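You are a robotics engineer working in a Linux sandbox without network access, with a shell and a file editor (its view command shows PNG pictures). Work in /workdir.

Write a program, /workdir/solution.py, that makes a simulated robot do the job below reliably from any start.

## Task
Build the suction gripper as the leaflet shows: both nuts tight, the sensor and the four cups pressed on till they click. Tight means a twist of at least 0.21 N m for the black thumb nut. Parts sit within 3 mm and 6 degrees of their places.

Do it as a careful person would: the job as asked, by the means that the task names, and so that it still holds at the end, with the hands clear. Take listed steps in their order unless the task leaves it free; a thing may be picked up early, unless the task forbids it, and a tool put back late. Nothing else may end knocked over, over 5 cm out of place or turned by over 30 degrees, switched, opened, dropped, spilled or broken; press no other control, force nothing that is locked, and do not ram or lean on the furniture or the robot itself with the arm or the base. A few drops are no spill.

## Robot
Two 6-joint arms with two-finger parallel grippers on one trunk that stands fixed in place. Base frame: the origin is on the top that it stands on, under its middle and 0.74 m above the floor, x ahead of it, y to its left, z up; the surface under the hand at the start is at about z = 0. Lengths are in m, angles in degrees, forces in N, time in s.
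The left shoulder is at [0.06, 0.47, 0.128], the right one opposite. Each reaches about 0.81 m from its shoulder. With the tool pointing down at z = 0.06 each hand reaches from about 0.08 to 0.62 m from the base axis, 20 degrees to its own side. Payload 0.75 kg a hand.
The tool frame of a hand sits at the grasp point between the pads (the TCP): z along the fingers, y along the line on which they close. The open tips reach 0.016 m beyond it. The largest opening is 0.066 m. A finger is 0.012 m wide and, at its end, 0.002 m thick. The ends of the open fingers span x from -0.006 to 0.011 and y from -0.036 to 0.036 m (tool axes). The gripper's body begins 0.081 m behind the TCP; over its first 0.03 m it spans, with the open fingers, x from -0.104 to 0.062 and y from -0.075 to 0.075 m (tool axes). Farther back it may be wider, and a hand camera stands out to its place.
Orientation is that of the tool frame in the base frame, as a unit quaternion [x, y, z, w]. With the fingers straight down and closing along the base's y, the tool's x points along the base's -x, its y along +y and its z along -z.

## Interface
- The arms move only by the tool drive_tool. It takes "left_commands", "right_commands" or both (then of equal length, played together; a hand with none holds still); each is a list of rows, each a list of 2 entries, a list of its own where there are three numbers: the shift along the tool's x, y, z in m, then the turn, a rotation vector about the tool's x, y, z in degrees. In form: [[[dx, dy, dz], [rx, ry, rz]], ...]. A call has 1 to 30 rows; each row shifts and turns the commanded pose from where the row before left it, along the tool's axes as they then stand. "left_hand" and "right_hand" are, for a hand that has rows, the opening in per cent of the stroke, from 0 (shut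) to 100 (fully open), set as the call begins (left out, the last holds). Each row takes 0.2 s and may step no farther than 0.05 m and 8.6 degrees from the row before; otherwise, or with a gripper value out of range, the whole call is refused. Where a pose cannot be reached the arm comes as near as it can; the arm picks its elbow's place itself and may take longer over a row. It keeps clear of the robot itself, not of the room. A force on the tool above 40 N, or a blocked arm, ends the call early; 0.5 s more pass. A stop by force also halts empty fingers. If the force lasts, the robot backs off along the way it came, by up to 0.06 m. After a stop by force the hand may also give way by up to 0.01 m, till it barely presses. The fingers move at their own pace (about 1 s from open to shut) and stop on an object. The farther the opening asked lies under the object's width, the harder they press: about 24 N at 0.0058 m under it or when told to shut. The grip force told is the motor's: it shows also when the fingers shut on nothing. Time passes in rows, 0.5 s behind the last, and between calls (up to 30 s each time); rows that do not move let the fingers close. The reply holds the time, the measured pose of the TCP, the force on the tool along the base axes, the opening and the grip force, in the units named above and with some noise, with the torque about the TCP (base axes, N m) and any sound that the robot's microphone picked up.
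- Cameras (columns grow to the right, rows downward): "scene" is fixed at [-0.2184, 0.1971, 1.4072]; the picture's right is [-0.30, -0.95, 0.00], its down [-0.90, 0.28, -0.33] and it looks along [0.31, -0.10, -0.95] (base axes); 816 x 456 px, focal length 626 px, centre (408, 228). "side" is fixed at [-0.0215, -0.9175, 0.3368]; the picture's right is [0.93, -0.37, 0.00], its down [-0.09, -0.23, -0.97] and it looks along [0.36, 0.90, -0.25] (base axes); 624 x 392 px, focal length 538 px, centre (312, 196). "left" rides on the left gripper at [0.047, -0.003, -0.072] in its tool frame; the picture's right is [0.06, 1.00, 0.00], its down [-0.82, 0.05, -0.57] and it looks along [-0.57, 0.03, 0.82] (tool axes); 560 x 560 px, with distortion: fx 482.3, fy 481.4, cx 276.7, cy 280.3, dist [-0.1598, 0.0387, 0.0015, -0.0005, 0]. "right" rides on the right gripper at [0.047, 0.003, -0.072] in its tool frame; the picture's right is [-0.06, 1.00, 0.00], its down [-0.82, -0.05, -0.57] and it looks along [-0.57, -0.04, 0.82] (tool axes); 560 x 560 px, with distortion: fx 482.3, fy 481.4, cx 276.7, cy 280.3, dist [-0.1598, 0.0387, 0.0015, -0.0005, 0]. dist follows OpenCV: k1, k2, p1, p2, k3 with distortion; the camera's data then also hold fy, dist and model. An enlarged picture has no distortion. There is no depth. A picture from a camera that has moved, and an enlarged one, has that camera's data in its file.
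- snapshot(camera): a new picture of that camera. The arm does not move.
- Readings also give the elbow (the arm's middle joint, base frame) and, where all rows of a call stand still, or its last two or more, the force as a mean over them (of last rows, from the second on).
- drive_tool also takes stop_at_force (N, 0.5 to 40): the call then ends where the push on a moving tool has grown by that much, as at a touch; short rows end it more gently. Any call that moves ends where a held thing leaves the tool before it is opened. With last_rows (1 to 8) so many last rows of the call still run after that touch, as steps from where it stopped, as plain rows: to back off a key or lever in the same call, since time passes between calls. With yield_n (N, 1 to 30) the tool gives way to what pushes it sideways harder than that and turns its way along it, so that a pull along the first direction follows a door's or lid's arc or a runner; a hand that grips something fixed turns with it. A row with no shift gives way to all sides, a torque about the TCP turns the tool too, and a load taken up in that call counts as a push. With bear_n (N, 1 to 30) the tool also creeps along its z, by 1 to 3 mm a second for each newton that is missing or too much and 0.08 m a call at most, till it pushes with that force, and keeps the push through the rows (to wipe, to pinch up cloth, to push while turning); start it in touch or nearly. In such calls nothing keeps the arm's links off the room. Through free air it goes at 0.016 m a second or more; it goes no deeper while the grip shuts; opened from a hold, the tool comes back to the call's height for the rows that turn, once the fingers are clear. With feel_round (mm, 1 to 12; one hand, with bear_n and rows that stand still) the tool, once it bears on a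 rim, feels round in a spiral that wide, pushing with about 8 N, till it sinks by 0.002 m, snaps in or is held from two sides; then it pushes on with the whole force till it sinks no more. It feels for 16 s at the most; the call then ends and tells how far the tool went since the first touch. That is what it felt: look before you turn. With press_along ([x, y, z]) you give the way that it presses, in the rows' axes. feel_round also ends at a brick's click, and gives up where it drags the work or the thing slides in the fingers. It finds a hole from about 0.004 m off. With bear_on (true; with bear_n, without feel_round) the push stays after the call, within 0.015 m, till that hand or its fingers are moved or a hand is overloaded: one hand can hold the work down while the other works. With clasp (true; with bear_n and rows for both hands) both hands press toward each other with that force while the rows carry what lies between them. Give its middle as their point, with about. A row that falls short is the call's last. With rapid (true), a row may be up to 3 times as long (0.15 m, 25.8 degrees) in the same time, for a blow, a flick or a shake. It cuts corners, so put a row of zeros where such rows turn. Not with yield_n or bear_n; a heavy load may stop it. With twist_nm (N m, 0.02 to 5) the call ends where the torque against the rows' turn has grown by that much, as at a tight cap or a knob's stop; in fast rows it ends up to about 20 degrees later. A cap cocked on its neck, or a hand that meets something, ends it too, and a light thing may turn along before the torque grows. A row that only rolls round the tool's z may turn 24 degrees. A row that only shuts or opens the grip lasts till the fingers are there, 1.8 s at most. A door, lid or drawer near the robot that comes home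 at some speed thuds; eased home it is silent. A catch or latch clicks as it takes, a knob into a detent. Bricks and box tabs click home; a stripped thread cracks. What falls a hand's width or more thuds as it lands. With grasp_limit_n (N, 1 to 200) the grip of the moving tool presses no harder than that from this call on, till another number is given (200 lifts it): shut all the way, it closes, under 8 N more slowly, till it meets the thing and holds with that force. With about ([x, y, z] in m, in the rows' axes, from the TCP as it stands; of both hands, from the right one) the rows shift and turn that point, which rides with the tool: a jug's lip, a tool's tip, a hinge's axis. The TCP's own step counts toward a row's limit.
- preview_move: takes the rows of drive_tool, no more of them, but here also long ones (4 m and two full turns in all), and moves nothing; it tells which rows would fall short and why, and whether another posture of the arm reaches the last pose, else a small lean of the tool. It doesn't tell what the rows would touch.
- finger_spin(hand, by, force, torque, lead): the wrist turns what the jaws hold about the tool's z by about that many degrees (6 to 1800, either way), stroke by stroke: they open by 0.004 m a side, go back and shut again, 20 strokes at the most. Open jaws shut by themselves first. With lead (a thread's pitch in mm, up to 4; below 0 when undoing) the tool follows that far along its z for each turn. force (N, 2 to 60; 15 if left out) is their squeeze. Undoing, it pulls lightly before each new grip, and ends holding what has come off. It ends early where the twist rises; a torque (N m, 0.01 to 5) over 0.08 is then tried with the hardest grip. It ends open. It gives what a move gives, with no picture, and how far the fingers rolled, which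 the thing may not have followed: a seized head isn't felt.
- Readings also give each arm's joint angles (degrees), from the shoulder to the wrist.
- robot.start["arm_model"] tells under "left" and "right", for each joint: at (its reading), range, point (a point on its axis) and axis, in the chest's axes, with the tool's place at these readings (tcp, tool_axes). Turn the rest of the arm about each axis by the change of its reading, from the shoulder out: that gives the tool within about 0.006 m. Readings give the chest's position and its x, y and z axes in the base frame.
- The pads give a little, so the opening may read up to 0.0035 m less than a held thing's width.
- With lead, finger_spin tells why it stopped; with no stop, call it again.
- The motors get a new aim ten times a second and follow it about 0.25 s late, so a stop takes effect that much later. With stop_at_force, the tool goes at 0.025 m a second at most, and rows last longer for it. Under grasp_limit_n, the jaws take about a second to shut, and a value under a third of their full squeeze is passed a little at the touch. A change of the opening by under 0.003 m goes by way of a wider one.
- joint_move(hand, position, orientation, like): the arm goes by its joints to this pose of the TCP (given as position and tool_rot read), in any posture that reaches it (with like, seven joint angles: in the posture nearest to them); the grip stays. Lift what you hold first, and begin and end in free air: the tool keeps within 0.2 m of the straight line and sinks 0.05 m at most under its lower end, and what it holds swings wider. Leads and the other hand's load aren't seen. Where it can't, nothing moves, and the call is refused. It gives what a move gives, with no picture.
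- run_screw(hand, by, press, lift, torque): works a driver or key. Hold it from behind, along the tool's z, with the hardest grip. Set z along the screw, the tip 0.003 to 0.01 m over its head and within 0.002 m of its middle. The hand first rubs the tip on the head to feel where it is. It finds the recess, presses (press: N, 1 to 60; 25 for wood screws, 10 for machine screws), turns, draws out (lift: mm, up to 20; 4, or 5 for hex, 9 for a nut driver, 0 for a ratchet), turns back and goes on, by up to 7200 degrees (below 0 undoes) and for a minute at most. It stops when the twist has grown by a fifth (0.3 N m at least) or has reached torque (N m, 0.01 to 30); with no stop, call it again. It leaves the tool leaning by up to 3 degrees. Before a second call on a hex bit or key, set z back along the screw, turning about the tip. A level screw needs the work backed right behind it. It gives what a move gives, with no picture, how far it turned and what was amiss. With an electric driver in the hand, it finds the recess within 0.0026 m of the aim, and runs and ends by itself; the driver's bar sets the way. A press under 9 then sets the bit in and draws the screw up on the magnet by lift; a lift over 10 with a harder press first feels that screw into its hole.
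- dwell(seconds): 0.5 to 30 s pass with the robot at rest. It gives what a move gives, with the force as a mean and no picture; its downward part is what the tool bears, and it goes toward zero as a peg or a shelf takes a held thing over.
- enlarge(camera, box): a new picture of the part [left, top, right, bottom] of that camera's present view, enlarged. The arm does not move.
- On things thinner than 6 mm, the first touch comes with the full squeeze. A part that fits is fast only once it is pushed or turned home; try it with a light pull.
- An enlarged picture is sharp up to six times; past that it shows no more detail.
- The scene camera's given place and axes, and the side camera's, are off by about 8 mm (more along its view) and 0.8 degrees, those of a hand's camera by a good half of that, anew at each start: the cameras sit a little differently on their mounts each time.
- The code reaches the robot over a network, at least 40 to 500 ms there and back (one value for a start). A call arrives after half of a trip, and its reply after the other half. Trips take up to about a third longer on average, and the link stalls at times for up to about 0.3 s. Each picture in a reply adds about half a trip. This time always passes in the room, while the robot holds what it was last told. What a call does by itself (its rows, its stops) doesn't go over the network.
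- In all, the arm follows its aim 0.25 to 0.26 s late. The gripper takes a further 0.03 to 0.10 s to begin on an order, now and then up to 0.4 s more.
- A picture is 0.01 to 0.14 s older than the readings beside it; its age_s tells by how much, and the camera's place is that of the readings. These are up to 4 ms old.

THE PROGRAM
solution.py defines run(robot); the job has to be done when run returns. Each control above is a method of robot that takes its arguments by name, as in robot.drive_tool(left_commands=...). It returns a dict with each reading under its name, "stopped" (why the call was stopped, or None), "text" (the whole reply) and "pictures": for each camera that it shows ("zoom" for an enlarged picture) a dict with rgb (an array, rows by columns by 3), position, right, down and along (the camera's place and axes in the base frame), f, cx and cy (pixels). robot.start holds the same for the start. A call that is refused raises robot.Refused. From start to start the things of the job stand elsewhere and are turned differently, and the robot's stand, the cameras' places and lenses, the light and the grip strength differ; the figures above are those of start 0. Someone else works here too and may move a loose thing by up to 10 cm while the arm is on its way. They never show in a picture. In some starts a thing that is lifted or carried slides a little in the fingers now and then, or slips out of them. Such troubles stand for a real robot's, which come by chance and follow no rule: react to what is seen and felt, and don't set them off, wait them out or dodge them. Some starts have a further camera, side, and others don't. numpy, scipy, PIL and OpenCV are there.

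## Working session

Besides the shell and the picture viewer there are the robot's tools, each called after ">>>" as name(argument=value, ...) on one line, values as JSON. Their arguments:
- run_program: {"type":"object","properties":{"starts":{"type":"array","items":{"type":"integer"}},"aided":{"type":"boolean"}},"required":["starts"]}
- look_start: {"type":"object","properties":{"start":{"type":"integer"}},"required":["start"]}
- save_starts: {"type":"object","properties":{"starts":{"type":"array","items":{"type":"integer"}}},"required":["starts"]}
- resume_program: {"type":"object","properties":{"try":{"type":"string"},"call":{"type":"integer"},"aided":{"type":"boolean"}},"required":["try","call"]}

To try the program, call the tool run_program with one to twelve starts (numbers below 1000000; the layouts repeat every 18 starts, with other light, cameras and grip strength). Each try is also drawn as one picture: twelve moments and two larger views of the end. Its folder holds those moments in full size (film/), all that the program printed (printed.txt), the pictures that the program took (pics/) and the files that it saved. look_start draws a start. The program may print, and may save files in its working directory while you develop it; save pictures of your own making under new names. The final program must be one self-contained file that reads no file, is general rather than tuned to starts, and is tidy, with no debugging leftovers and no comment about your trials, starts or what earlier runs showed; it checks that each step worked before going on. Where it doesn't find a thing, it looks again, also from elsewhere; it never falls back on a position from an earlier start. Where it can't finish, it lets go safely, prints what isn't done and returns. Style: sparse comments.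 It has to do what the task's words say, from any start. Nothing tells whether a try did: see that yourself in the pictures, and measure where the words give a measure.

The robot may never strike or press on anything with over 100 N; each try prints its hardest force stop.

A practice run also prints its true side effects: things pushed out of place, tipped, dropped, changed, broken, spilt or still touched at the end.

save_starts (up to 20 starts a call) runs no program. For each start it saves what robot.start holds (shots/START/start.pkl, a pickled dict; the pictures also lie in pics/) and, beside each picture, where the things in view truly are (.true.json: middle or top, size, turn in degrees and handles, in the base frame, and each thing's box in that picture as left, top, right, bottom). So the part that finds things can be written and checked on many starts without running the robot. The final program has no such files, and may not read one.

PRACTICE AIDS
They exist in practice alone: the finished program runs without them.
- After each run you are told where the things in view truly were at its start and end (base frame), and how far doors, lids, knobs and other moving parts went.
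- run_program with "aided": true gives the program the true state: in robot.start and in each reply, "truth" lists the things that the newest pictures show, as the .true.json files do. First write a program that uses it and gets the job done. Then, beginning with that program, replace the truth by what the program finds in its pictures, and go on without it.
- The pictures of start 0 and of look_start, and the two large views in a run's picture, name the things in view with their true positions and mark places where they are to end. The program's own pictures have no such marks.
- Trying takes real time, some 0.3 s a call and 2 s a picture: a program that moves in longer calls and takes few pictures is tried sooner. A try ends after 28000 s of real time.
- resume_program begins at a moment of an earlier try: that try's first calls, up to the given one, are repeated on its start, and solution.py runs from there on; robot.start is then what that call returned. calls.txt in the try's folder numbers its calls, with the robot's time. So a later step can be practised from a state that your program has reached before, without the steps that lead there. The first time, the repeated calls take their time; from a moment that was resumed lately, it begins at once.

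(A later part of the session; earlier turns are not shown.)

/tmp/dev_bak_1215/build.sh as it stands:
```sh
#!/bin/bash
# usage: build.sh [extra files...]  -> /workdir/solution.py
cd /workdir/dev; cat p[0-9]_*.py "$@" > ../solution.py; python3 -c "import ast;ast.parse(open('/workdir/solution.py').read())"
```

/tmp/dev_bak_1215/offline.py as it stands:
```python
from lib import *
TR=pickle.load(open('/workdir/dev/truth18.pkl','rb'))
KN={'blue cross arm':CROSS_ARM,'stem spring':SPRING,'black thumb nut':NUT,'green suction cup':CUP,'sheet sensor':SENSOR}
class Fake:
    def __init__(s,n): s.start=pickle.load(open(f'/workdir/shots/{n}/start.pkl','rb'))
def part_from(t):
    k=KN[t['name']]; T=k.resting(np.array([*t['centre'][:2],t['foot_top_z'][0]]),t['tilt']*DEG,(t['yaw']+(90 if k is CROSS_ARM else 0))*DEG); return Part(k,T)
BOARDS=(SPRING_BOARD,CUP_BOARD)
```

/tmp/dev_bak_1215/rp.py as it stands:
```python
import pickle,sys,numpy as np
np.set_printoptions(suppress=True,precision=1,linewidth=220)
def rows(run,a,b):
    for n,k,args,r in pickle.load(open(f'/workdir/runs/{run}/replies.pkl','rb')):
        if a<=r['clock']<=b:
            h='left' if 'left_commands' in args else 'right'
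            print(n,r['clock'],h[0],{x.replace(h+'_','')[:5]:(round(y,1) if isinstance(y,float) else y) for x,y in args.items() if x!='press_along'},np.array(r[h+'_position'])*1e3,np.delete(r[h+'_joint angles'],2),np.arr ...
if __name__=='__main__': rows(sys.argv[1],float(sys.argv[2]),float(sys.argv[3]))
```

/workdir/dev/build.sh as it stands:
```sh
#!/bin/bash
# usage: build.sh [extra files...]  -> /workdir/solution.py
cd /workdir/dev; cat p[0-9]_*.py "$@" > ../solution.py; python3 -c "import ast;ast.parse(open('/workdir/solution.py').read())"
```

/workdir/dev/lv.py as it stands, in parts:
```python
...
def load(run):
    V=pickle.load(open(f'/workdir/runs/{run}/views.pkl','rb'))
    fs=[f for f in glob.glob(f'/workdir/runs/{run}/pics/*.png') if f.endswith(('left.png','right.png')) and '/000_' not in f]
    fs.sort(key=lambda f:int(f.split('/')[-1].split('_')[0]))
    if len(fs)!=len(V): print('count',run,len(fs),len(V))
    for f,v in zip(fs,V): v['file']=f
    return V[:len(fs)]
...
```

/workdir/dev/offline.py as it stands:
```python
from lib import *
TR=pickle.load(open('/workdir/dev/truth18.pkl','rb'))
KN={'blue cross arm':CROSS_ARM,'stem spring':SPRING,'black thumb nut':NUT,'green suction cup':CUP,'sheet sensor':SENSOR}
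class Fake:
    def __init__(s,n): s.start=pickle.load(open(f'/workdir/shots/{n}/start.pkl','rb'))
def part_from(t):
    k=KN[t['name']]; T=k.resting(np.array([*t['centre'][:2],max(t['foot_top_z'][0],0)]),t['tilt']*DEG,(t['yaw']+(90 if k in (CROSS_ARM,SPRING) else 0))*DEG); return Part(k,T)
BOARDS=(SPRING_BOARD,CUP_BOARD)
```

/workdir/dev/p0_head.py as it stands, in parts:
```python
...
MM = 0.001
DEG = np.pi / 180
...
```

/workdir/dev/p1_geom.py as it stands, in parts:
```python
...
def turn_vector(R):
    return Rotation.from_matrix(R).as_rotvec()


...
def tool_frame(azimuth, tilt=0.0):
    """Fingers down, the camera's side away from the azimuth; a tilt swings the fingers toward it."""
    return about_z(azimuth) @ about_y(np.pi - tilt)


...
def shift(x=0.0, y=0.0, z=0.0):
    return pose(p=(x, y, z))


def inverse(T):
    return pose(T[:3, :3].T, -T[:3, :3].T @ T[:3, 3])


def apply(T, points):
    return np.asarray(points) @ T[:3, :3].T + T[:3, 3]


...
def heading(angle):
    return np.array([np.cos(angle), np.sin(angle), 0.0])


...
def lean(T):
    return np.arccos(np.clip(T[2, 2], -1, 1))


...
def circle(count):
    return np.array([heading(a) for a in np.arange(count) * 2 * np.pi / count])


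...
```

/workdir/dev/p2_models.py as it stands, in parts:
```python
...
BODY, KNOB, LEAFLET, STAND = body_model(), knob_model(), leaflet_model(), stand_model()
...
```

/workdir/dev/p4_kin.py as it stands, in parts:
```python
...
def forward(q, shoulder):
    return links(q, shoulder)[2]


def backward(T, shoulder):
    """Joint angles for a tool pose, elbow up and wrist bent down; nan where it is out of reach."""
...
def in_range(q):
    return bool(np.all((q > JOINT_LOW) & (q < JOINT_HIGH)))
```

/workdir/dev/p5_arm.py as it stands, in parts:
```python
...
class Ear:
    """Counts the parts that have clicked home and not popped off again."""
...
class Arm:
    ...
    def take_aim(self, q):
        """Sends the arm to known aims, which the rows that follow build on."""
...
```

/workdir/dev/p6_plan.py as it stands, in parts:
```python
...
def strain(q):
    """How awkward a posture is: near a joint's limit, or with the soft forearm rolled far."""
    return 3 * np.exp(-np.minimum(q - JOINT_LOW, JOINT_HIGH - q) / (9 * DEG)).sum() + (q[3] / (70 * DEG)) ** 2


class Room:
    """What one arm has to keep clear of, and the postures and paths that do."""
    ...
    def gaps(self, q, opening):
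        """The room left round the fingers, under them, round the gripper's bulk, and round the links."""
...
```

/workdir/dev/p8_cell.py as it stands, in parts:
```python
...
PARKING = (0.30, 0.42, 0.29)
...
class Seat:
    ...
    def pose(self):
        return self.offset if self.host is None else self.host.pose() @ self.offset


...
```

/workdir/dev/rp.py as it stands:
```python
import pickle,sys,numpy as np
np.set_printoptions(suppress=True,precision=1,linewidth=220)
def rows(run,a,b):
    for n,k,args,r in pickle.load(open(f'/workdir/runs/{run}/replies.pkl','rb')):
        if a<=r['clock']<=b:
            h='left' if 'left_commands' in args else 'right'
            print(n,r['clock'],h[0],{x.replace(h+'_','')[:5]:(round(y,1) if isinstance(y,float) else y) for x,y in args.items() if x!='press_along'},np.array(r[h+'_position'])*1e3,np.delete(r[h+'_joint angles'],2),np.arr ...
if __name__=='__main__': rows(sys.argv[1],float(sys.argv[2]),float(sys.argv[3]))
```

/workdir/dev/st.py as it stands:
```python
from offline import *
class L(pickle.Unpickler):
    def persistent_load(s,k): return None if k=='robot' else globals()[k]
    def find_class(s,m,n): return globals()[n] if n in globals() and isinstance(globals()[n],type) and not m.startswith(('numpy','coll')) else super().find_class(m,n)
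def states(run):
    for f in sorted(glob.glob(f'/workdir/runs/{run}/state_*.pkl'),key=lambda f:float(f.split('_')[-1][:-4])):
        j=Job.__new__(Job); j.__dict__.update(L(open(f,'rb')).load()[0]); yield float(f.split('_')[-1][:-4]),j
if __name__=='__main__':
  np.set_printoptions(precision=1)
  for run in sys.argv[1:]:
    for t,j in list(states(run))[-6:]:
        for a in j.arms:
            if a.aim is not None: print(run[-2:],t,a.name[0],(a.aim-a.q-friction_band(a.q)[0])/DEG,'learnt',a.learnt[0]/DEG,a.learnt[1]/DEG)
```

```bash
cd /workdir/dev; cat > x_probe.py <<'E'

import pickle
def run(robot):
    ear=Ear(); arm=Arm(robot,ear,'right'); left=Arm(robot,ear,'left')
    for a in (left,arm):
        a.take_aim(backward(pose(tool_frame(-12*DEG*a.side),np.multiply(PARKING,(1,a.side,1))),a.shoulder))
    room=Room(arm,apply(np.eye(4),STAND.skin),STAND.solids,2.0)
    rng=np.random.default_rng(0); out=[]
    here=forward(arm.aim,arm.shoulder)
    while len(out)<900:
        if len(out)%3: p=arm.shoulder*(1,1,0)+heading(rng.uniform(-100,100)*DEG)*rng.uniform(0.11,0.25)
        else: p=heading(rng.uniform(-100,40)*DEG)*rng.uniform(0.07,0.17)
        p[2]=rng.uniform(0.015,0.06)
        T=pose(tool_frame(rng.uniform(-np.pi,np.pi),rng.uniform(-65,65)*DEG),p)
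        q=backward(T,arm.shoulder); up=backward(shift(z=0.08)@T,arm.shoulder)
        if not(in_range(q) and in_range(up)) or room.gaps(q,0.05).min()<0 or strain(q)>2.5: continue
        rows=[];last=here
        for via in [*np.linspace(arm.aim,up,5)[1:],q]:
            W=forward(via,arm.shoulder); s=inverse(last)@W; last=W
            rows.append([s[:3,3].tolist(),(turn_vector(s[:3,:3])/DEG).tolist()])
        try: r=robot.preview_move(right_commands=rows)
        except robot.Refused as e: r=dict(text='REFUSED '+str(e))
        out.append((q,r['text']))
    pickle.dump(out,open('probe.pkl','wb'))
E
./build.sh x_probe.py
```

```text
(no output)
```

>>> run_program(starts=[6], aided=true)

```text
start 6: the program ran to its end; ended at 93 s after 902 calls; force stops 0; side effects: none; picture: runs/027_start6/film.png
truly, at the start (base frame, m): gripper body middle [0.257, 0.071, 0.044], turned -87.0 degrees; blue cross arm middle [0.317, 0.251, 0.028], turned -86.0 degrees; blue cross arm middle [0.322, 0.317, 0.028], turned -86.0 degrees; stem spring middle [0.434, 0.272, 0.014], turned -102.0 degrees; stem spring middle [0.279, 0.199, 0.014], turned 165.0 degrees; stem spring middle [0.494, 0.398, 0.014], turned -138.0 degrees; stem spring middle [0.394, 0.071, 0.014], turned 100.0 degrees; black thumb nut middle [0.192, 0.323, 0.011], turned 83.0 degrees; black thumb nut middle [0.168, 0.253, 0.011], turned 51.0 degrees; green suction cup middle [0.186, -0.123, 0.019], turned -85.0 degrees; green suction cup middle [0.395, -0.017, 0.019], turned -82.0 degrees; green suction cup middle [0.394, -0.137, 0.031], turned -17.0 degrees; green suction cup middle [0.164, -0.252, 0.019], turned -51.0 degrees; sheet sensor middle [0.264, -0.176, 0.046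], turned 113.0 degrees; cup board middle [0.29, -0.192, 0.013], turned -95.0 degrees; leaflet middle [0.564, 0.075, 0.133], turned -90.0 degrees
truly, at the end (base frame, m): gripper body middle [0.257, 0.071, 0.044], turned -87.0 degrees; blue cross arm middle [0.317, 0.251, 0.028], turned -86.0 degrees; blue cross arm middle [0.322, 0.317, 0.028], turned -86.0 degrees; stem spring middle [0.434, 0.272, 0.014], turned -102.0 degrees; stem spring middle [0.279, 0.199, 0.014], turned 165.0 degrees; stem spring middle [0.494, 0.398, 0.014], turned -138.0 degrees; stem spring middle [0.394, 0.071, 0.014], turned 100.0 degrees; black thumb nut middle [0.192, 0.323, 0.011], turned 83.0 degrees; black thumb nut middle [0.168, 0.253, 0.011], turned 51.0 degrees; green suction cup middle [0.186, -0.123, 0.019], turned -85.0 degrees; green suction cup middle [0.395, -0.017, 0.019], turned -82.0 degrees; green suction cup middle [0.394, -0.137, 0.031], turned -17.0 degrees; green suction cup middle [0.164, -0.252, 0.019], turned -51.0 degrees; sheet sensor middle [0.264, -0.176, 0.046], turned 113.0 degrees; spring board middle [0.325, 0.41, 0.012], turned -90.0 degrees; cup board middle [0.29, -0.192, 0.013], turned -95.0 degrees
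```

```bash
cd /workdir/dev; cat > t12.py <<'E'
from st import *
import re
np.set_printoptions(suppress=True,precision=0,linewidth=200)
P=pickle.load(open('/workdir/runs/027_start6/probe.pkl','rb'))
print(collections.Counter(re.sub(r'[-\d.]+','#',t)[:200] for q,t in P).most_common(8))
sh=np.array([0.06,-0.47,0.128])
n=0
for q,t in P:
    if 'row 5' in t and 'row 4' not in t and n<45:
        T=forward(q,sh); n+=1
        print((T[:3,3]/MM),round(np.hypot(*(T[:3,3]-sh)[:2])/MM),(q/DEG),round(180-lean(T)/DEG),re.findall(r'short by ([\d.]+)',t),'body' in t)
E
python3 t12.py
```

```text
[('every row is in reach', 748), ("right hand would fall short: row # (row #: the arm would meet the robot's body; short by # m and # degrees; no clear posture reaches the last pose from here; it does with the tool turned by [#, #, #] ", 75), ("right hand would fall short: row # (row #: the arm would meet the robot's body; short by # m and # degrees; no clear posture reaches the last pose from here)", 67), ("right hand would fall short: row # (row #: the arm would meet the robot's body; short by # m and # degrees; another posture of the arm reaches the last pose)", 6), ("right hand would fall short: row #, # (row #: the arm would meet the robot's body; short by # m and # degrees; no clear posture reaches the last pose from here)", 2), ("right hand would fall short: row #, # (row #: the arm would meet the robot's body; short by # m and # degrees; no clear posture reaches the last pose from here; it does with the tool turned by [#, #, ", 2)]
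[ 190. -369.   21.] 164 [ 35. -23. 156.   3.  44. -47.] 3 ['0.028'] True
[ 174. -392.   57.] 138 [-10.  -2. 147.  29.  80.  21.] 51 ['0.039'] True
[ 203. -532.   60.] 156 [ -22.  -31.  153.   -2.   58. -122.] 2 ['0.024'] True
[ 172. -515.   36.] 120 [-23. -26. 155.   1.  60.   3.] 10 ['0.068'] True
[ 171. -546.   45.] 135 [-40. -14. 146.   4.  69.   8.] 22 ['0.053'] True
[  63. -332.   38.] 138 [139.  -9. 156. -35.  69. -27.] 44 ['0.061'] True
[ 223. -498.   25.] 165 [ -29.  -15.  152.   20.   54. -132.] 19 ['0.034'] True
[ 167. -383.   59.] 137 [ 37. -38. 157.   2.  58. -26.] 4 ['0.015'] True
[ 189. -551.   40.] 152 [ -51.  -28.  157.   18.   53. -103.] 14 ['0.067'] True
[ 224. -500.   29.] 167 [ 12. -17. 153. -23.  53. 124.] 20 ['0.029'] True
[  53. -296.   58.] 174 [140.   2. 147. -41.  78. -24.] 56 ['0.005'] True
[ 180. -550.   48.] 144 [-21.   6. 135.  -9.  84.  -8.] 46 ['0.046'] True
[ 157. -525.   57.] 112 [-59. -20. 152.  17.  74.  26.] 30 ['0.045'] True
[ 224. -426.   26.] 169 [  -4.  -14.  150.   20.   55. -134.] 19 ['0.02'] True
[ 153. -528.   37.] 110 [ 11.   4. 148. -23.  78. -13.] 53 ['0.064'] True
[ 194. -379.   17.] 162 [  32.  -19.  155.    3.   46. -137.] 3 ['0.039'] True
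[ 166. -380.   58.] 139 [ 81. -10. 149. -28.  76. 153.] 42 ['0.045'] True
[ 137. -301.   45.] 186 [ 24. -13. 155.  45.  61.  43.] 40 ['0.017'] True
[ 258. -524.   28.] 205 [-53.  -6. 153.  49.  56.  40.] 40 ['0.013'] True
[ 90. -11.  33.] 460 [ 78.  17. 114.  44.  30. 105.] 33 ['0.023'] True
[ 114. -612.   59.] 151 [-28.  -8. 148. -31.  76. 152.] 44 ['0.028'] True
[ 157. -375.   55.] 136 [   8.  -15.  151.   25.   72. -149.] 35 ['0.049'] True
[ 123. -359.   32.] 127 [ 58. -12. 149.   2.  66.   3.] 22 ['0.067'] True
[ 214. -516.   57.] 161 [-31. -30. 153.  14.  56. -92.] 12 ['0.028'] True
[ 186. -454.   47.] 127 [ 15. -31. 156.  -6.  60. -44.] 7 ['0.056'] True
[ 203. -512.   38.] 149 [  8.  -7. 145. -19.  70. 156.] 32 ['0.059'] True
[ 203. -508.   39.] 148 [-31. -10. 146.  13.  67.  22.] 25 ['0.06'] True
[ 206. -512.   44.] 151 [ -0. -27. 155. -14.  55. -71.] 12 ['0.055'] True
[ 158. -563.   53.] 135 [ -50.  -33.  155.    5.   60. -117.] 5 ['0.053'] True
[ 119. -338.   45.] 144 [  27.   -8.  150.   29.   71. -152.] 40 ['0.051'] True
[ 155. -562.   47.] 132 [-13.  -0. 144. -20.  79. -17.] 45 ['0.055'] True
[ 174. -365.   31.] 155 [ 82.  -9. 153. -33.  63. 147.] 36 ['0.065'] True
[ 189. -495.   60.] 131 [-11. -37. 156.   0.  61.  29.] 0 ['0.045'] True
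[ 136. -357.   57.] 136 [ 61. -33. 154.  -4.  61. 120.] 4 ['0.046'] True
[ 199. -528.   53.] 151 [ -32.  -20.  148.    8.   64. -152.] 14 ['0.021'] True
[ 179. -344.   43.] 174 [  18.  -16.  151.   29.   60. -131.] 27 ['0.024'] True
[ 148. -347.   35.] 151 [ 73. -25. 156. -18.  53. -68.] 14 ['0.059'] True
[ 186. -539.   49.] 144 [-19. -28. 153.  -8.  59. -52.] 9 ['0.056'] True
[  53. -326.   24.] 144 [101. -14. 150.  -7.  58. -18.] 16 ['0.021'] True
[ 182. -467.   54.] 122 [ 24. -23. 152. -14.  69. -32.] 22 ['0.05'] True
[  44. -352.   42.] 119 [149.   1. 151. -28.  77. -16.] 53 ['0.06'] True
[ 105. -321.   18.] 155 [  42.    1.  146.   26.   66. -158.] 38 ['0.041'] True
[ 35. -87.  32.] 383 [111.  11. 128. -62.  41. -66.] 40 ['0.005'] True
[ 223. -514.   23.] 169 [-51.   3. 146.  32.  68.  24.] 44 ['0.035'] True
[ 100. -623.   40.] 158 [-35.   1. 146. -32.  73. -23.] 47 ['0.031'] True
```

```bash
cd /workdir/dev; cat > t12.py <<'E'
from st import *
import re
np.set_printoptions(suppress=True,precision=0,linewidth=200)
P=pickle.load(open('/workdir/runs/027_start6/probe.pkl','rb'))
sh=np.array([0.06,-0.47,0.128])
im=np.full((900,1500,3),255,np.uint8)
for q,t in P:
    T=forward(q,sh); p=T[:3,3]; bad='body' in t
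    c=(255,0,0) if bad else (0,160,0)
    cv2.circle(im,(int(50+(p[0]+0.02)*1100*1.0),int(30+(0.15-p[1])*950)),3,c,-1)
    r=np.hypot(*(p-sh)[:2])
    if r<0.26: cv2.circle(im,(int(550+(r-0.1)*5500),int(420-p[2]*6000)),3,c,-1)
    r=np.hypot(*p[:2])
    if r<0.18: cv2.circle(im,(int(550+(r-0.06)*5500),int(860-p[2]*6000)),3,c,-1)
for k in range(16):
    cv2.putText(im,str(100+10*k),(int(540+k*55),400),0,0.4,(0,0,0)); cv2.putText(im,str(60+10*k),(int(540+k*55),840),0,0.4,(0,0,0))
cv2.imwrite('/workdir/pics/a.png',im[:,:,::-1])
E
python3 t12.py
```

```text
(no output)
```

View /workdir/pics/a.png

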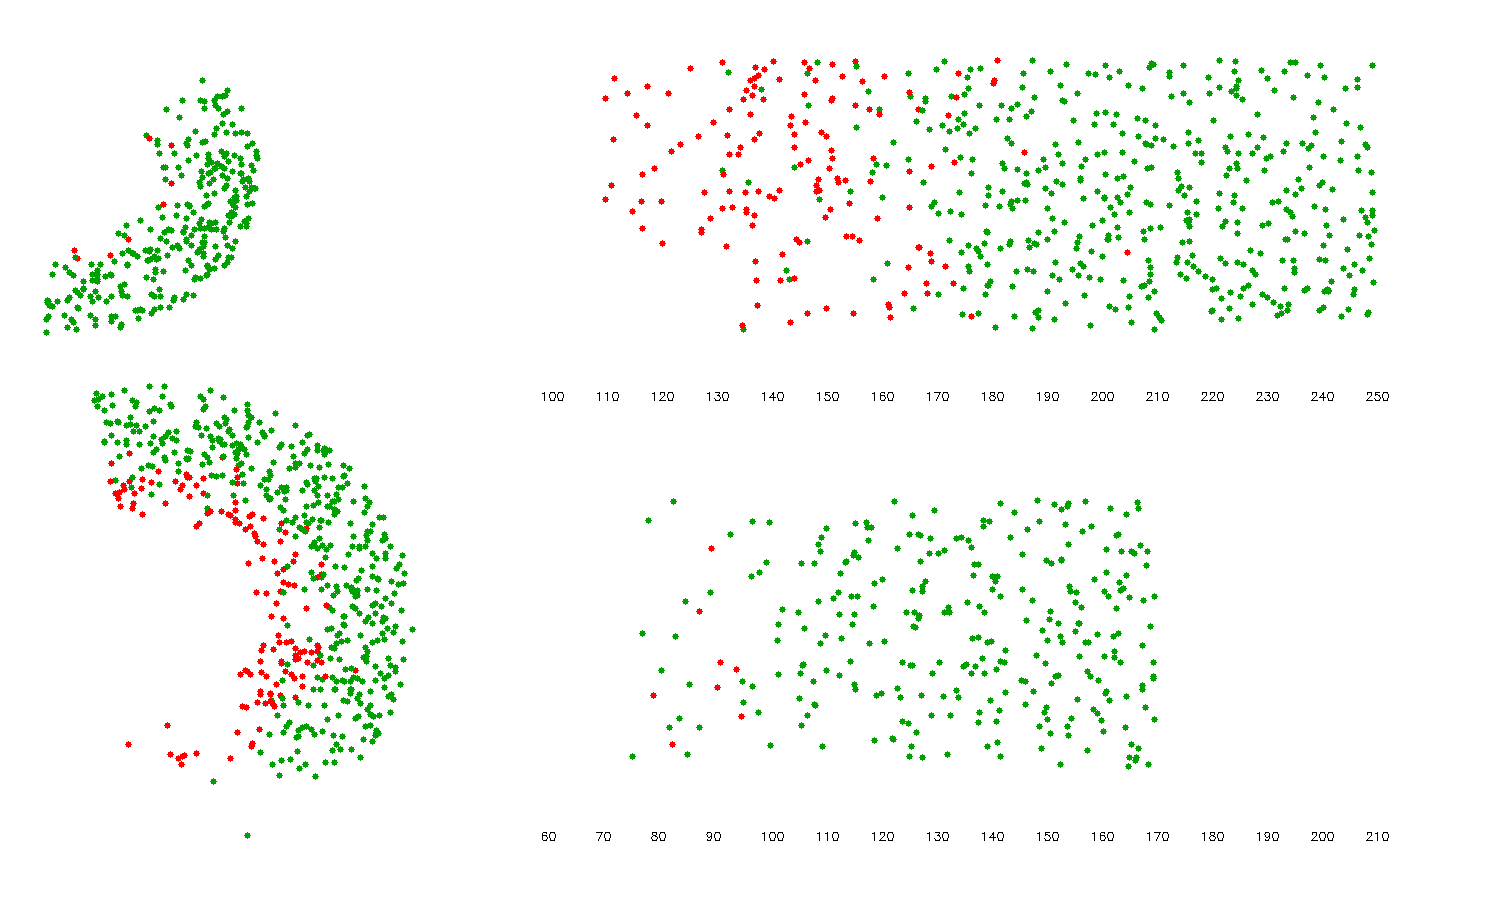

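```bash
cd /workdir/dev; cat > t12.py <<'E'
from st import *
from scipy.optimize import differential_evolution
np.set_printoptions(suppress=True,precision=0,linewidth=200)
P=pickle.load(open('/workdir/runs/027_start6/probe.pkl','rb'))
sh=np.array([0.06,-0.47,0.128])
Q=np.array([q for q,t in P]+[np.array([64.5,-8.7,151.7,-42.7,61,-40.1])*DEG]); bad=np.array(['body' in t for q,t in P]+[True])
T=np.array([forward(q,sh) for q in Q]); near=np.hypot(*(T[:,:2,3]-sh[:2]).T)<0.27
def best(f,name,sel):
    f=f[sel]; b=bad[sel]; o=np.argsort(f); err=[(b[o][i:].sum()+(~b[o][:i]).sum(),f[o][i]) for i in range(len(o))]
    e,th=min(err); print(name,'errors',e,'at',round(th,1),'worst red',round(f[b].max(),1),'greens below',(f[~b]<f[b].max()).sum(),'of',(~b).sum())
r=np.hypot(*(T[:,:2,3]-sh[:2]).T)/MM
best(r,'r',near); best(-Q[:,2]/DEG,'elbow',near)
# one tool point (mirrored in y) and a box or a cylinder
def feat(x,box):
    out=[]
    for s in(1,-1):
      for px in (x[0],x[3]):
        p=(T@np.array([px*MM,s*x[1]*MM,x[2]*MM,1]))[:,:3]-sh*(1,1,0); p/=MM
        d=np.c_[np.maximum(np.abs(p[:,:2])-x[5:7],0),np.maximum(p[:,2]-x[4],0)]
        out.append(np.linalg.norm(d,axis=1))
    return np.min(out,0)
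def loss(x):
    f=feat(x,1)[near]; return np.logaddexp(0,np.where(bad[near],1,-1)*(f-x[7])/3).sum()
res=differential_evolution(loss,[(-120,0),(0,90),(-150,20),(0,80),(0,200),(0,130),(0,130),(5,200)],seed=1,maxiter=250,tol=1e-3)
print(res.x,res.fun); best(feat(res.x,1),'fit',near)
E
python3 t12.py
```

```text
r errors 48 at 165.6 worst red 205.0 greens below 212 of 456
elbow errors 113 at -155.0 worst red -131.6 greens below 376 of 456
[ -1.  28. -34.   2.  49.  32.  28. 111.] 54.65494765683864
fit errors 20 at 110.3 worst red 131.5 greens below 103 of 456
```

```bash
cd /workdir/dev; cat > t13.py <<'E'
from st import *
np.set_printoptions(suppress=True,precision=0,linewidth=200)
P=pickle.load(open('/workdir/runs/027_start6/probe.pkl','rb'))
sh=np.array([0.06,-0.47,0.128])
Q=np.array([q for q,t in P]+[np.array([64.5,-8.7,151.7,-42.7,61,-40.1])*DEG]); bad=np.array(['body' in t for q,t in P]+[True])
T=np.array([forward(q,sh) for q in Q]); near=np.hypot(*(T[:,:2,3]-sh[:2]).T)<0.27
for name,c,sel in(('foot',sh*(1,1,0),near),('pole',np.zeros(3),~near)):
  for y,z,h in itertools.product((0,30,45),(0,-20,-40),(30,)):
    f=np.min([np.linalg.norm(np.c_[(p:=(T@np.array([0,s*y*MM,z*MM,1]))[:,:3]-c)[:,:2],np.maximum(p[:,2]-h*MM,0)],axis=1) for s in(1,-1)],0)[sel]/MM; b=bad[sel]
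    print(name,y,z,h,'worst reds',np.sort(f[b])[-8:],'greens below 4th worst',(f[~b]<np.sort(f[b])[-4]).sum())
E
python3 t13.py
```

```text
foot 0 0 30 worst reds [176. 177. 182. 183. 184. 187. 191. 205.] greens below 4th worst 96
foot 0 -20 30 worst reds [177. 177. 183. 183. 184. 184. 189. 201.] greens below 4th worst 70
foot 0 -40 30 worst reds [181. 182. 183. 185. 185. 186. 189. 198.] greens below 4th worst 48
foot 30 0 30 worst reds [150. 153. 154. 155. 157. 160. 163. 178.] greens below 4th worst 70
foot 30 -20 30 worst reds [152. 153. 154. 155. 156. 157. 160. 173.] greens below 4th worst 50
foot 30 -40 30 worst reds [159. 159. 160. 161. 165. 169. 169. 170.] greens below 4th worst 63
foot 45 0 30 worst reds [140. 141. 141. 142. 144. 147. 149. 165.] greens below 4th worst 65
foot 45 -20 30 worst reds [143. 144. 145. 146. 147. 149. 149. 159.] greens below 4th worst 55
foot 45 -40 30 worst reds [155. 155. 156. 157. 159. 167. 167. 168.] greens below 4th worst 76
pole 0 0 30 worst reds [79. 82. 88. 91. 91. 92. 94. 95.] greens below 4th worst 13
pole 0 -20 30 worst reds [ 90.  93.  98.  98.  99. 100. 101. 104.] greens below 4th worst 6
pole 0 -40 30 worst reds [101. 107. 109. 109. 111. 112. 112. 119.] greens below 4th worst 5
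pole 30 0 30 worst reds [63. 64. 64. 66. 66. 68. 68. 70.] greens below 4th worst 0
pole 30 -20 30 worst reds [72. 74. 76. 77. 78. 79. 81. 85.] greens below 4th worst 0
pole 30 -40 30 worst reds [ 82.  87.  90.  91.  93.  93.  99. 103.] greens below 4th worst 1
pole 45 0 30 worst reds [51. 53. 56. 56. 58. 60. 61. 61.] greens below 4th worst 1
pole 45 -20 30 worst reds [59. 68. 68. 69. 69. 72. 78. 79.] greens below 4th worst 0
pole 45 -40 30 worst reds [71. 83. 83. 83. 87. 87. 97. 97.] greens below 4th worst 5
```

```bash
cd /workdir/dev; grep -n '!!' /workdir/runs/026_start4[67]/log.txt /workdir/runs/026_start53/log.txt | cut -c1-200; t=$(grep -m1 'in the way' /workdir/runs/026_start47/log.txt | awk '{print $1}'); python3 rp.py 026_start47 $(echo "$t-16"|bc) $t | cut -c1-150; python3 rp.py 026_start53 1420 1445 | cut -c1-150
```

```text
/workdir/runs/026_start46/log.txt:486:1460.3       !! stroke Refused('row 1 steps farther than a row can; nothing moved') ['f:2256', 'call:67', '_answer:53']
/workdir/runs/026_start47/log.txt:95: 515.3      !! grasp Trouble('something is in the way of the fingers') ['grasp:1878']
/workdir/runs/026_start53/log.txt:461:1436.7       !! travel Trouble('the right arm did not arrive') ['travel:1546']
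/workdir/runs/026_start53/log.txt:469:1451.0       !! travel Trouble('the right arm did not arrive') ['travel:1546']
/workdir/runs/026_start53/log.txt:477:1465.2       !! travel Trouble('the right arm did not arrive') ['travel:1546']
/workdir/runs/026_start53/log.txt:485:1480.1       !! travel Trouble('the right arm did not arrive') ['travel:1546']
/workdir/runs/026_start53/log.txt:493:1494.9       !! travel Trouble('the right arm did not arrive') ['travel:1546']
/workdir/runs/026_start53/log.txt:501:1509.5       !! travel Trouble('the right arm did not arrive') ['travel:1546']
/workdir/runs/026_start53/log.txt:509:1524.1       !! travel Trouble('the right arm did not arrive') ['travel:1546']
/workdir/runs/026_start53/log.txt:510:1524.1   !! build Hopeless('cup: the right arm did not arrive') ['build:1764', 'complete:2272', 'complete:1784']
678 1421.9 r {'comma': 8} [424.2  12.  156.4] [ 45.4  40.   48.1  24.3  74.1 -55.7] [0. 0. 4.] 38.5  
679 1423.5 r {'comma': 5} [424.   12.2 153.2] [ 45.5  40.3  48.1  24.1  74.1 -55.6] [-2. -3.  4.] 38.5  
680 1425.2 r {'comma': 5} [423.7  10.8 152.4] [ 45.7  40.2  48.1  23.1  74.3 -55.3] [ 3.  6. 14.] 38.5 snap 
681 1426.9 r {'comma': 2, 'hand': 84.8} [423.3  10.4 152.6] [ 45.7  40.2  48.   23.1  74.6 -55.3] [-6. -7. -4.] 56.2  
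682 1429.9 r {'comma': 11} [421.5   6.5 195.9] [ 44.9  33.4  53.8  26.   69.5 -56.8] [10. 11.  3.] 56.2  
683 1431.1 r {'secon': 0.5} [421.5   6.4 196.2] [ 44.9  33.3  53.8  26.   69.5 -56.7] [7. 8. 1.] 56.2  
684 1436.7 r {'comma': 15, 'hand': 100.0} [ 285.2 -397.5  111.4] [ 15.2 -16.6 130.6   3.4  68.7  -5.7] [ 6.  3. -0.] 65.9  
685 1437.5 l {'comma': 1, 'hand': 100.0} [294.6 424.2 293.3] [ 11.4 -21.8  99.4  -0.4 101.9  -0.2] [1. 0. 1.] 65.9  
686 1438.5 r {'comma': 1, 'hand': 100.0} [ 284.9 -397.8  111.3] [ 15.1 -16.7 130.6   3.4  68.8  -5.6] [ 3.  1. -0.] 65.9  
687 1444.0 r {'comma': 21, 'hand': 100.0} [328.2 -30.6 192.5] [ 52.4  25.8  62.2  16.4  83.9 111.3] [-7. -9. -4.] 65.9  bash: bc: command not found
Traceback (most recent call last):
  File "/workdir/dev/rp.py", line 8, in <module>
    if __name__=='__main__': rows(sys.argv[1],float(sys.argv[2]),float(sys.argv[3]))
                                                                       ~~~~~~~~^^^
IndexError: list index out of range
```

```bash
cd /workdir/dev; python3 rp.py 026_start47 500 516 | cut -c1-150; python3 rp.py 026_start46 1428 1461 | cut -c1-150 | tail -22; sed -n 476,487p /workdir/runs/026_start46/log.txt | cut -c1-200
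```

```text
182 500.7 r {'comma': 30, 'hand': 68.9} [178.3 108.  125.9] [ 78.3  44.8  40.7   0.4  83.7 -81.6] [ -3. -14.  -3.] 45.1  
183 502.9 r {'comma': 7, 'hand': 68.9} [102.9 101.8  60.5] [ 85.6  51.2  40.5   0.3  87.6 -95.8] [ -2. -13.  -1.] 45.1  
185 505.0 r {'comma': 3} [102.5  99.9  41.5] [ 85.6  50.1  46.3   0.4  82.1 -95.5] [ 2. 18.  0.] 45.1  
186 506.2 r {'comma': 2} [102.5 100.4  38.5] [ 85.6  50.3  46.5   0.4  81.6 -95.5] [ -1. -12.   0.] 45.1  
187 508.4 r {'comma': 7} [102.6 101.1  20.1] [ 85.6  52.   46.8   0.4  80.3 -95.5] [ -1. -11.  -0.] 45.1  
188 509.5 r {'comma': 1} [102.8  99.4  15.5] [ 85.6  52.5  46.8   0.2  80.6 -95.5] [ 2. 13.  6.] 44.8  
189 510.5 r {'comma': 1} [102.6 101.3  21.5] [ 85.6  52.3  45.9   0.3  81.1 -95.5] [0. 2. 0.] 45.1  
190 511.5 r {'comma': 1} [102.5  98.5  15.9] [ 85.6  52.3  47.    0.3  80.6 -95.5] [ 1.  5. -0.] 45.1  
191 512.5 r {'comma': 1} [103.  101.6  23.7] [ 85.6  52.3  45.6   0.2  81.5 -95.5] [ -1. -11.  -2.] 45.1  
192 515.3 r {'comma': 10} [103.4 100.   57.6] [ 85.6  49.1  45.2  -0.1  83.8 -95.5] [-1.  0. -3.] 45.1  
696 1428.3 r {'comma': 1} [322.9 105.2 164.7] [68.1 37.7 51.3 -9.9 60.6 24.2] [-4. -9. -5.] 37.7  
697 1429.3 r {'comma': 1} [322.8 104.4 162.2] [68.1 37.7 51.7 -9.9 60.4 24.4] [4. 9. 2.] 37.7  
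698 1431.3 r {'comma': 7} [322.9 105.2 152.4] [ 68.3  38.6  51.7 -10.5  60.4  24.6] [-3. -7. -0.] 37.7  
699 1432.9 r {'comma': 5} [322.6 104.8 149.3] [ 68.2  38.9  51.7 -10.1  60.5  24.4] [ 4. 12. 14.] 37.7 snap 
700 1434.5 r {'comma': 2, 'hand': 84.8} [322.5 104.8 149.5] [ 68.2  38.8  51.7 -10.1  60.5  24.4] [ 0. -1. -0.] 55.9  
701 1437.6 r {'comma': 12} [321.4 100.8 191.5] [ 68.4  32.1  58.  -11.7  54.   25.2] [ 2.  5. -1.] 55.9  
702 1438.7 r {'secon': 0.5} [321.6 100.7 192.2] [ 68.4  32.   58.  -11.7  54.   25.2] [ 2.  5. -2.] 55.9  
703 1444.9 r {'comma': 17, 'hand': 100.0} [ 505.7 -268.6  122.9] [23.2 28.4 69.5  2.8 83.1 -0.9] [2. 2. 4.] 65.9  
705 1450.9 r {'comma': 15, 'hand': 84.8} [ 523. -257.   77.] [ 29.1  22.8  90.5 -15.   49.5  53.1] [2. 1. 4.] 55.9  
707 1452.3 r {'comma': 2} [ 521.9 -254.    64.5] [ 29.4  23.2  92.7 -15.7  45.8  54.5] [3. 2. 4.] 55.9  
708 1453.6 r {'comma': 3} [ 524.  -253.7   62.7] [ 29.2  22.7  94.4 -16.1  42.3  55.3] [ 8.  5. -3.] 55.9  
709 1454.4 r {'comma': 1} [ 521.8 -254.6   61.1] [ 28.8  21.5  97.3 -16.   38.2  55.6] [ 9.  6. -3.] 55.9  
710 1455.2 r {'comma': 1} [ 522.5 -254.8   63.3] [ 28.4  20.2  99.8 -15.7  34.   55.3] [ 9.  6. -2.] 55.9  
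711 1456.2 r {'comma': 1} [ 523.4 -253.9   64.6] [ 28.   19.2 102.  -15.6  29.7  55.1] [ 8.  5. -1.] 55.9  
712 1457.1 r {'comma': 1} [ 523.5 -253.7   65.9] [ 27.6  18.2 104.5 -15.8  25.1  55. ] [ 9.  6. -2.] 55.9  
713 1457.9 r {'comma': 1} [ 523.6 -253.5   66.4] [ 27.2  17.3 107.4 -16.9  19.5  56.6] [ 8.  5. -1.] 55.9  
714 1458.7 r {'comma': 1} [ 523.4 -255.4   67.9] [ 26.4  16.3 110.2 -16.4  14.   56.3] [ 8.  6. -2.] 55.9  
715 1459.5 r {'comma': 1} [ 523.6 -256.6   69.3] [ 25.7  15.6 112.9 -17.6   8.5  57.5] [ 8.  4. -1.] 55.9  
716 1460.3 r {'comma': 1} [ 523.2 -256.5   70.5] [ 25.1  15.2 115.3 -19.6   2.8  59.7] [ 7.  5. -0.] 55.9  
1432.9    press [-0.2 -0.5 -9.9] lean 0.3 6
1438.7   ===== seat:cup[-70. -68.] call 702
1438.7   fetch seat:cup[-70. -68.]
1438.7    plan seat:cup[-70. -68.] (cup@[ 519. -264.   18.] lean 0, cup@[125. -98.  18.] lean 180)
1438.7    = plan (cup@[ 519. -264.   18.] lean 0, <right grip 20 cost 0.2 tilt 20 at [ 519. -263.   47.] lean 0 way 1.0>, None) 2s
1438.7    inspect cup@[ 519. -264.   18.] lean 0 right
1444.9    = inspect True 1s
1444.9    plan seat:cup[-70. -68.] (cup@[ 518. -262.   19.] lean 0)
1444.9    = plan (cup@[ 518. -262.   19.] lean 0, <right grip 20 cost 0.2 tilt 20 at [ 518. -262.   48.] lean 0 way 1.0>, None) 1s
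1444.9     grasp cup@[ 518. -262.   19.] lean 0 <right grip 20 cost 0.2 tilt 20 at [ 518. -262.   48.] lean 0 way 1.0>
1460.3       !! stroke Refused('row 1 steps farther than a row can; nothing moved') ['f:2256', 'call:67', '_answer:53']
1460.3   recover
```

```bash
cd /workdir/runs; grep -h '!!' 01[89]*/log.txt 02*/log.txt | sed 's/^ *[0-9.]* *//' | cut -d'[' -f1 | sort | uniq -c | sort -rn | head -30; grep -H 'heard' 01[89]*/log.txt 02*/log.txt | grep -v 'snap$' | cut -c1-120 | head -20; grep -H 'in hand True' 02[146]*/log.txt | awk -F'[][]' '{split($2,a," "); if (a[1]>2.5||a[1]<-2.5||a[3]>2.5||a[3]<-2.5||a[5]>6||a[5]<-6) print}' | cut -c1-140 | head -30
```

```text
     14 !! travel Trouble('the left arm did not arrive') 
     14 !! look_at Trouble('no clear view') 
     13 !! centre_on Trouble('the nut is out of sight') 
     10 !! travel Trouble('the right arm did not arrive') 
     10 !! review Trouble('it is not in its seat') 
      7 !! screw_down Trouble('no way to reach the nut') 
      6 !! grasp Trouble('something is in the way of the fingers') 
      6 !! fetch Trouble('could not get hold of one') 
      4 !! travel Trouble('no free way for the right arm') 
      4 !! grasp Trouble('it has shifted in the fingers') 
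      3 !! screw_down Trouble('the nut is not tight') 
      2 !! travel Trouble('no free way for the left arm') 
      2 !! set_aside Trouble('no place to set it down') 
      2 !! make_room Trouble('no room to take it') 
      2 !! grasp Trouble('the fingers did not close on it') 
      2 !! fit Trouble('the body is not where it was') 
      1 !! travel Hopeless('CAP') 
      1 !! stroke Refused('row 1 steps farther than a row can; nothing moved') 
      1 !! sight Trouble('it has shifted in the fingers') 
      1 !! search Hopeless('no cross arm is to be found') 
      1 !! fit Trouble('no way to reach its seat') 
      1 !! fit Trouble('it does not go on') 
      1 !! build Hopeless('cup: the right arm did not arrive') 
      1 !! build Hopeless('cup: something is in the way of the fingers') 
021_start11/log.txt:1006.5    heard thud
021_start12/log.txt: 996.2    heard pop
021_start12/log.txt:1540.6     heard pop
021_start12/log.txt:1715.2    heard pop
021_start8/log.txt:1265.4    heard thud
021_start8/log.txt:1494.0    heard thud
021_start9/log.txt:1068.6    heard thud
021_start11/log.txt:1172.8     in hand True M(0.30,148,2,) [-2.8  0.7  0.4 -0.5 -0.5  0.1]
021_start11/log.txt:1366.7    in hand True M(0.31,158,1,) [-1.6  0.   4.2  0.3 -6.4  0. ]
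021_start11/log.txt:1381.0   in hand True M(0.37,144,4,) [-0.8  1.2 -2.6 -1.  -0.5 -0.2]
021_start11/log.txt:1449.3     in hand True M(0.40,154,4,) [-2.2 -0.1  3.2 -0.2 -0.6 -0. ]
021_start11/log.txt:1632.0     in hand True M(0.33,108,17,) [-1.8  2.2  6.  -0.7 -3.8 -0.3]
021_start11/log.txt:1662.4    in hand True M(0.43,147,3,) [-1.7  0.2  2.6  0.   0.2 -0.5]
021_start12/log.txt:1047.9     in hand True M(0.59,141,10,) [ 2.9 -2.1  2.3  1.2 -0.7  0.8]
021_start12/log.txt:1158.1     in hand True M(0.52,159,13,) [-1.1 -4.5  2.7  2.9  0.5  1. ]
021_start12/log.txt:1208.0   in hand True M(0.55,156,7,) [-1.4  0.1 -2.3 -0.4 -9.  -0.1]
021_start12/log.txt:1498.5   in hand True M(0.62,80,11,) [-3.1 -3.  -3.7  3.6 -5.6  0.7]
021_start12/log.txt:1712.1   in hand True M(0.66,99,4,) [ 4.6  0.8 -0.4 -1.1  6.7 -0.2]
021_start5/log.txt: 988.1     in hand True M(0.41,159,19,) [-2.6 -5.1  3.5  2.6 -0.3 -0.8]
021_start5/log.txt:1097.5   in hand True M(0.58,153,3,) [-1.1 -0.2 -1.4 -0.2 -6.3  0.8]
021_start5/log.txt:1144.4     in hand True M(0.33,155,17,) [ 0.4 -5.7 -2.8  5.4 -4.  -0.7]
021_start5/log.txt:1156.2    in hand True M(0.38,152,11,) [-1.2  0.2  4.8 -1.6  5.2 -0.1]
021_start8/log.txt:1131.8     in hand True M(0.35,160,2,) [-3.  -0.2  1.5  0.3 -4.8 -0.1]
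021_start8/log.txt:1238.6     in hand True M(0.31,156,21,) [-2.2  5.2  3.8 -2.2  0.3 -1.1]
021_start8/log.txt:1329.0    in hand True M(0.31,145,6,) [ -3.6   0.7   5.6  -2.  -26.1  -1.2]
021_start8/log.txt:1405.9    in hand True M(0.37,143,1,) [-1.4  0.1 -1.5  0.  10.1 -0.2]
021_start8/log.txt:1416.3     in hand True M(0.37,149,4,) [ 3.7 -0.1  1.5 -0.1  2.7  0.3]
021_start8/log.txt:1472.1    in hand True M(0.33,159,2,) [  0.4  -0.2   0.1   0.6 -14.4  -0. ]
021_start8/log.txt:1629.7     in hand True M(0.42,159,23,) [-13.4   0.5 -19.8   0.1 -21.5   0.5]
021_start9/log.txt:1245.5     in hand True M(0.34,136,25,) [-3.4 -3.7  3.   1.9 -3.2  0. ]
024_start30/log.txt:1509.9    in hand True M(0.64,99,8,) [ 4.9 -5.5 -3.2  7.5  6.6  1.3]
024_start33/log.txt: 943.5     in hand True M(0.42,166,3,) [ 0.9  0.3 -3.4 -0.5 -2.7 -0.2]
024_start33/log.txt:1047.8    in hand True M(0.53,165,3,) [-1.7  0.1 -0.8 -0.3 -6.8 -0.3]
024_start33/log.txt:1059.3    in hand True M(0.48,168,3,) [ 1.4  0.1  3.2 -0.4  5.8 -0.2]
024_start37/log.txt:1093.3     in hand True M(0.50,166,5,) [ 3.   0.6  4.  -0.5  6.7 -0.5]
024_start38/log.txt: 903.5     in hand True M(0.44,152,2,) [-2.6  0.1 -0.  -0.2  0.3 -0. ]
024_start38/log.txt:1108.3     in hand True M(0.60,145,1,) [-3.1  0.  -1.6 -0.2 -2.6 -0.2]
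```

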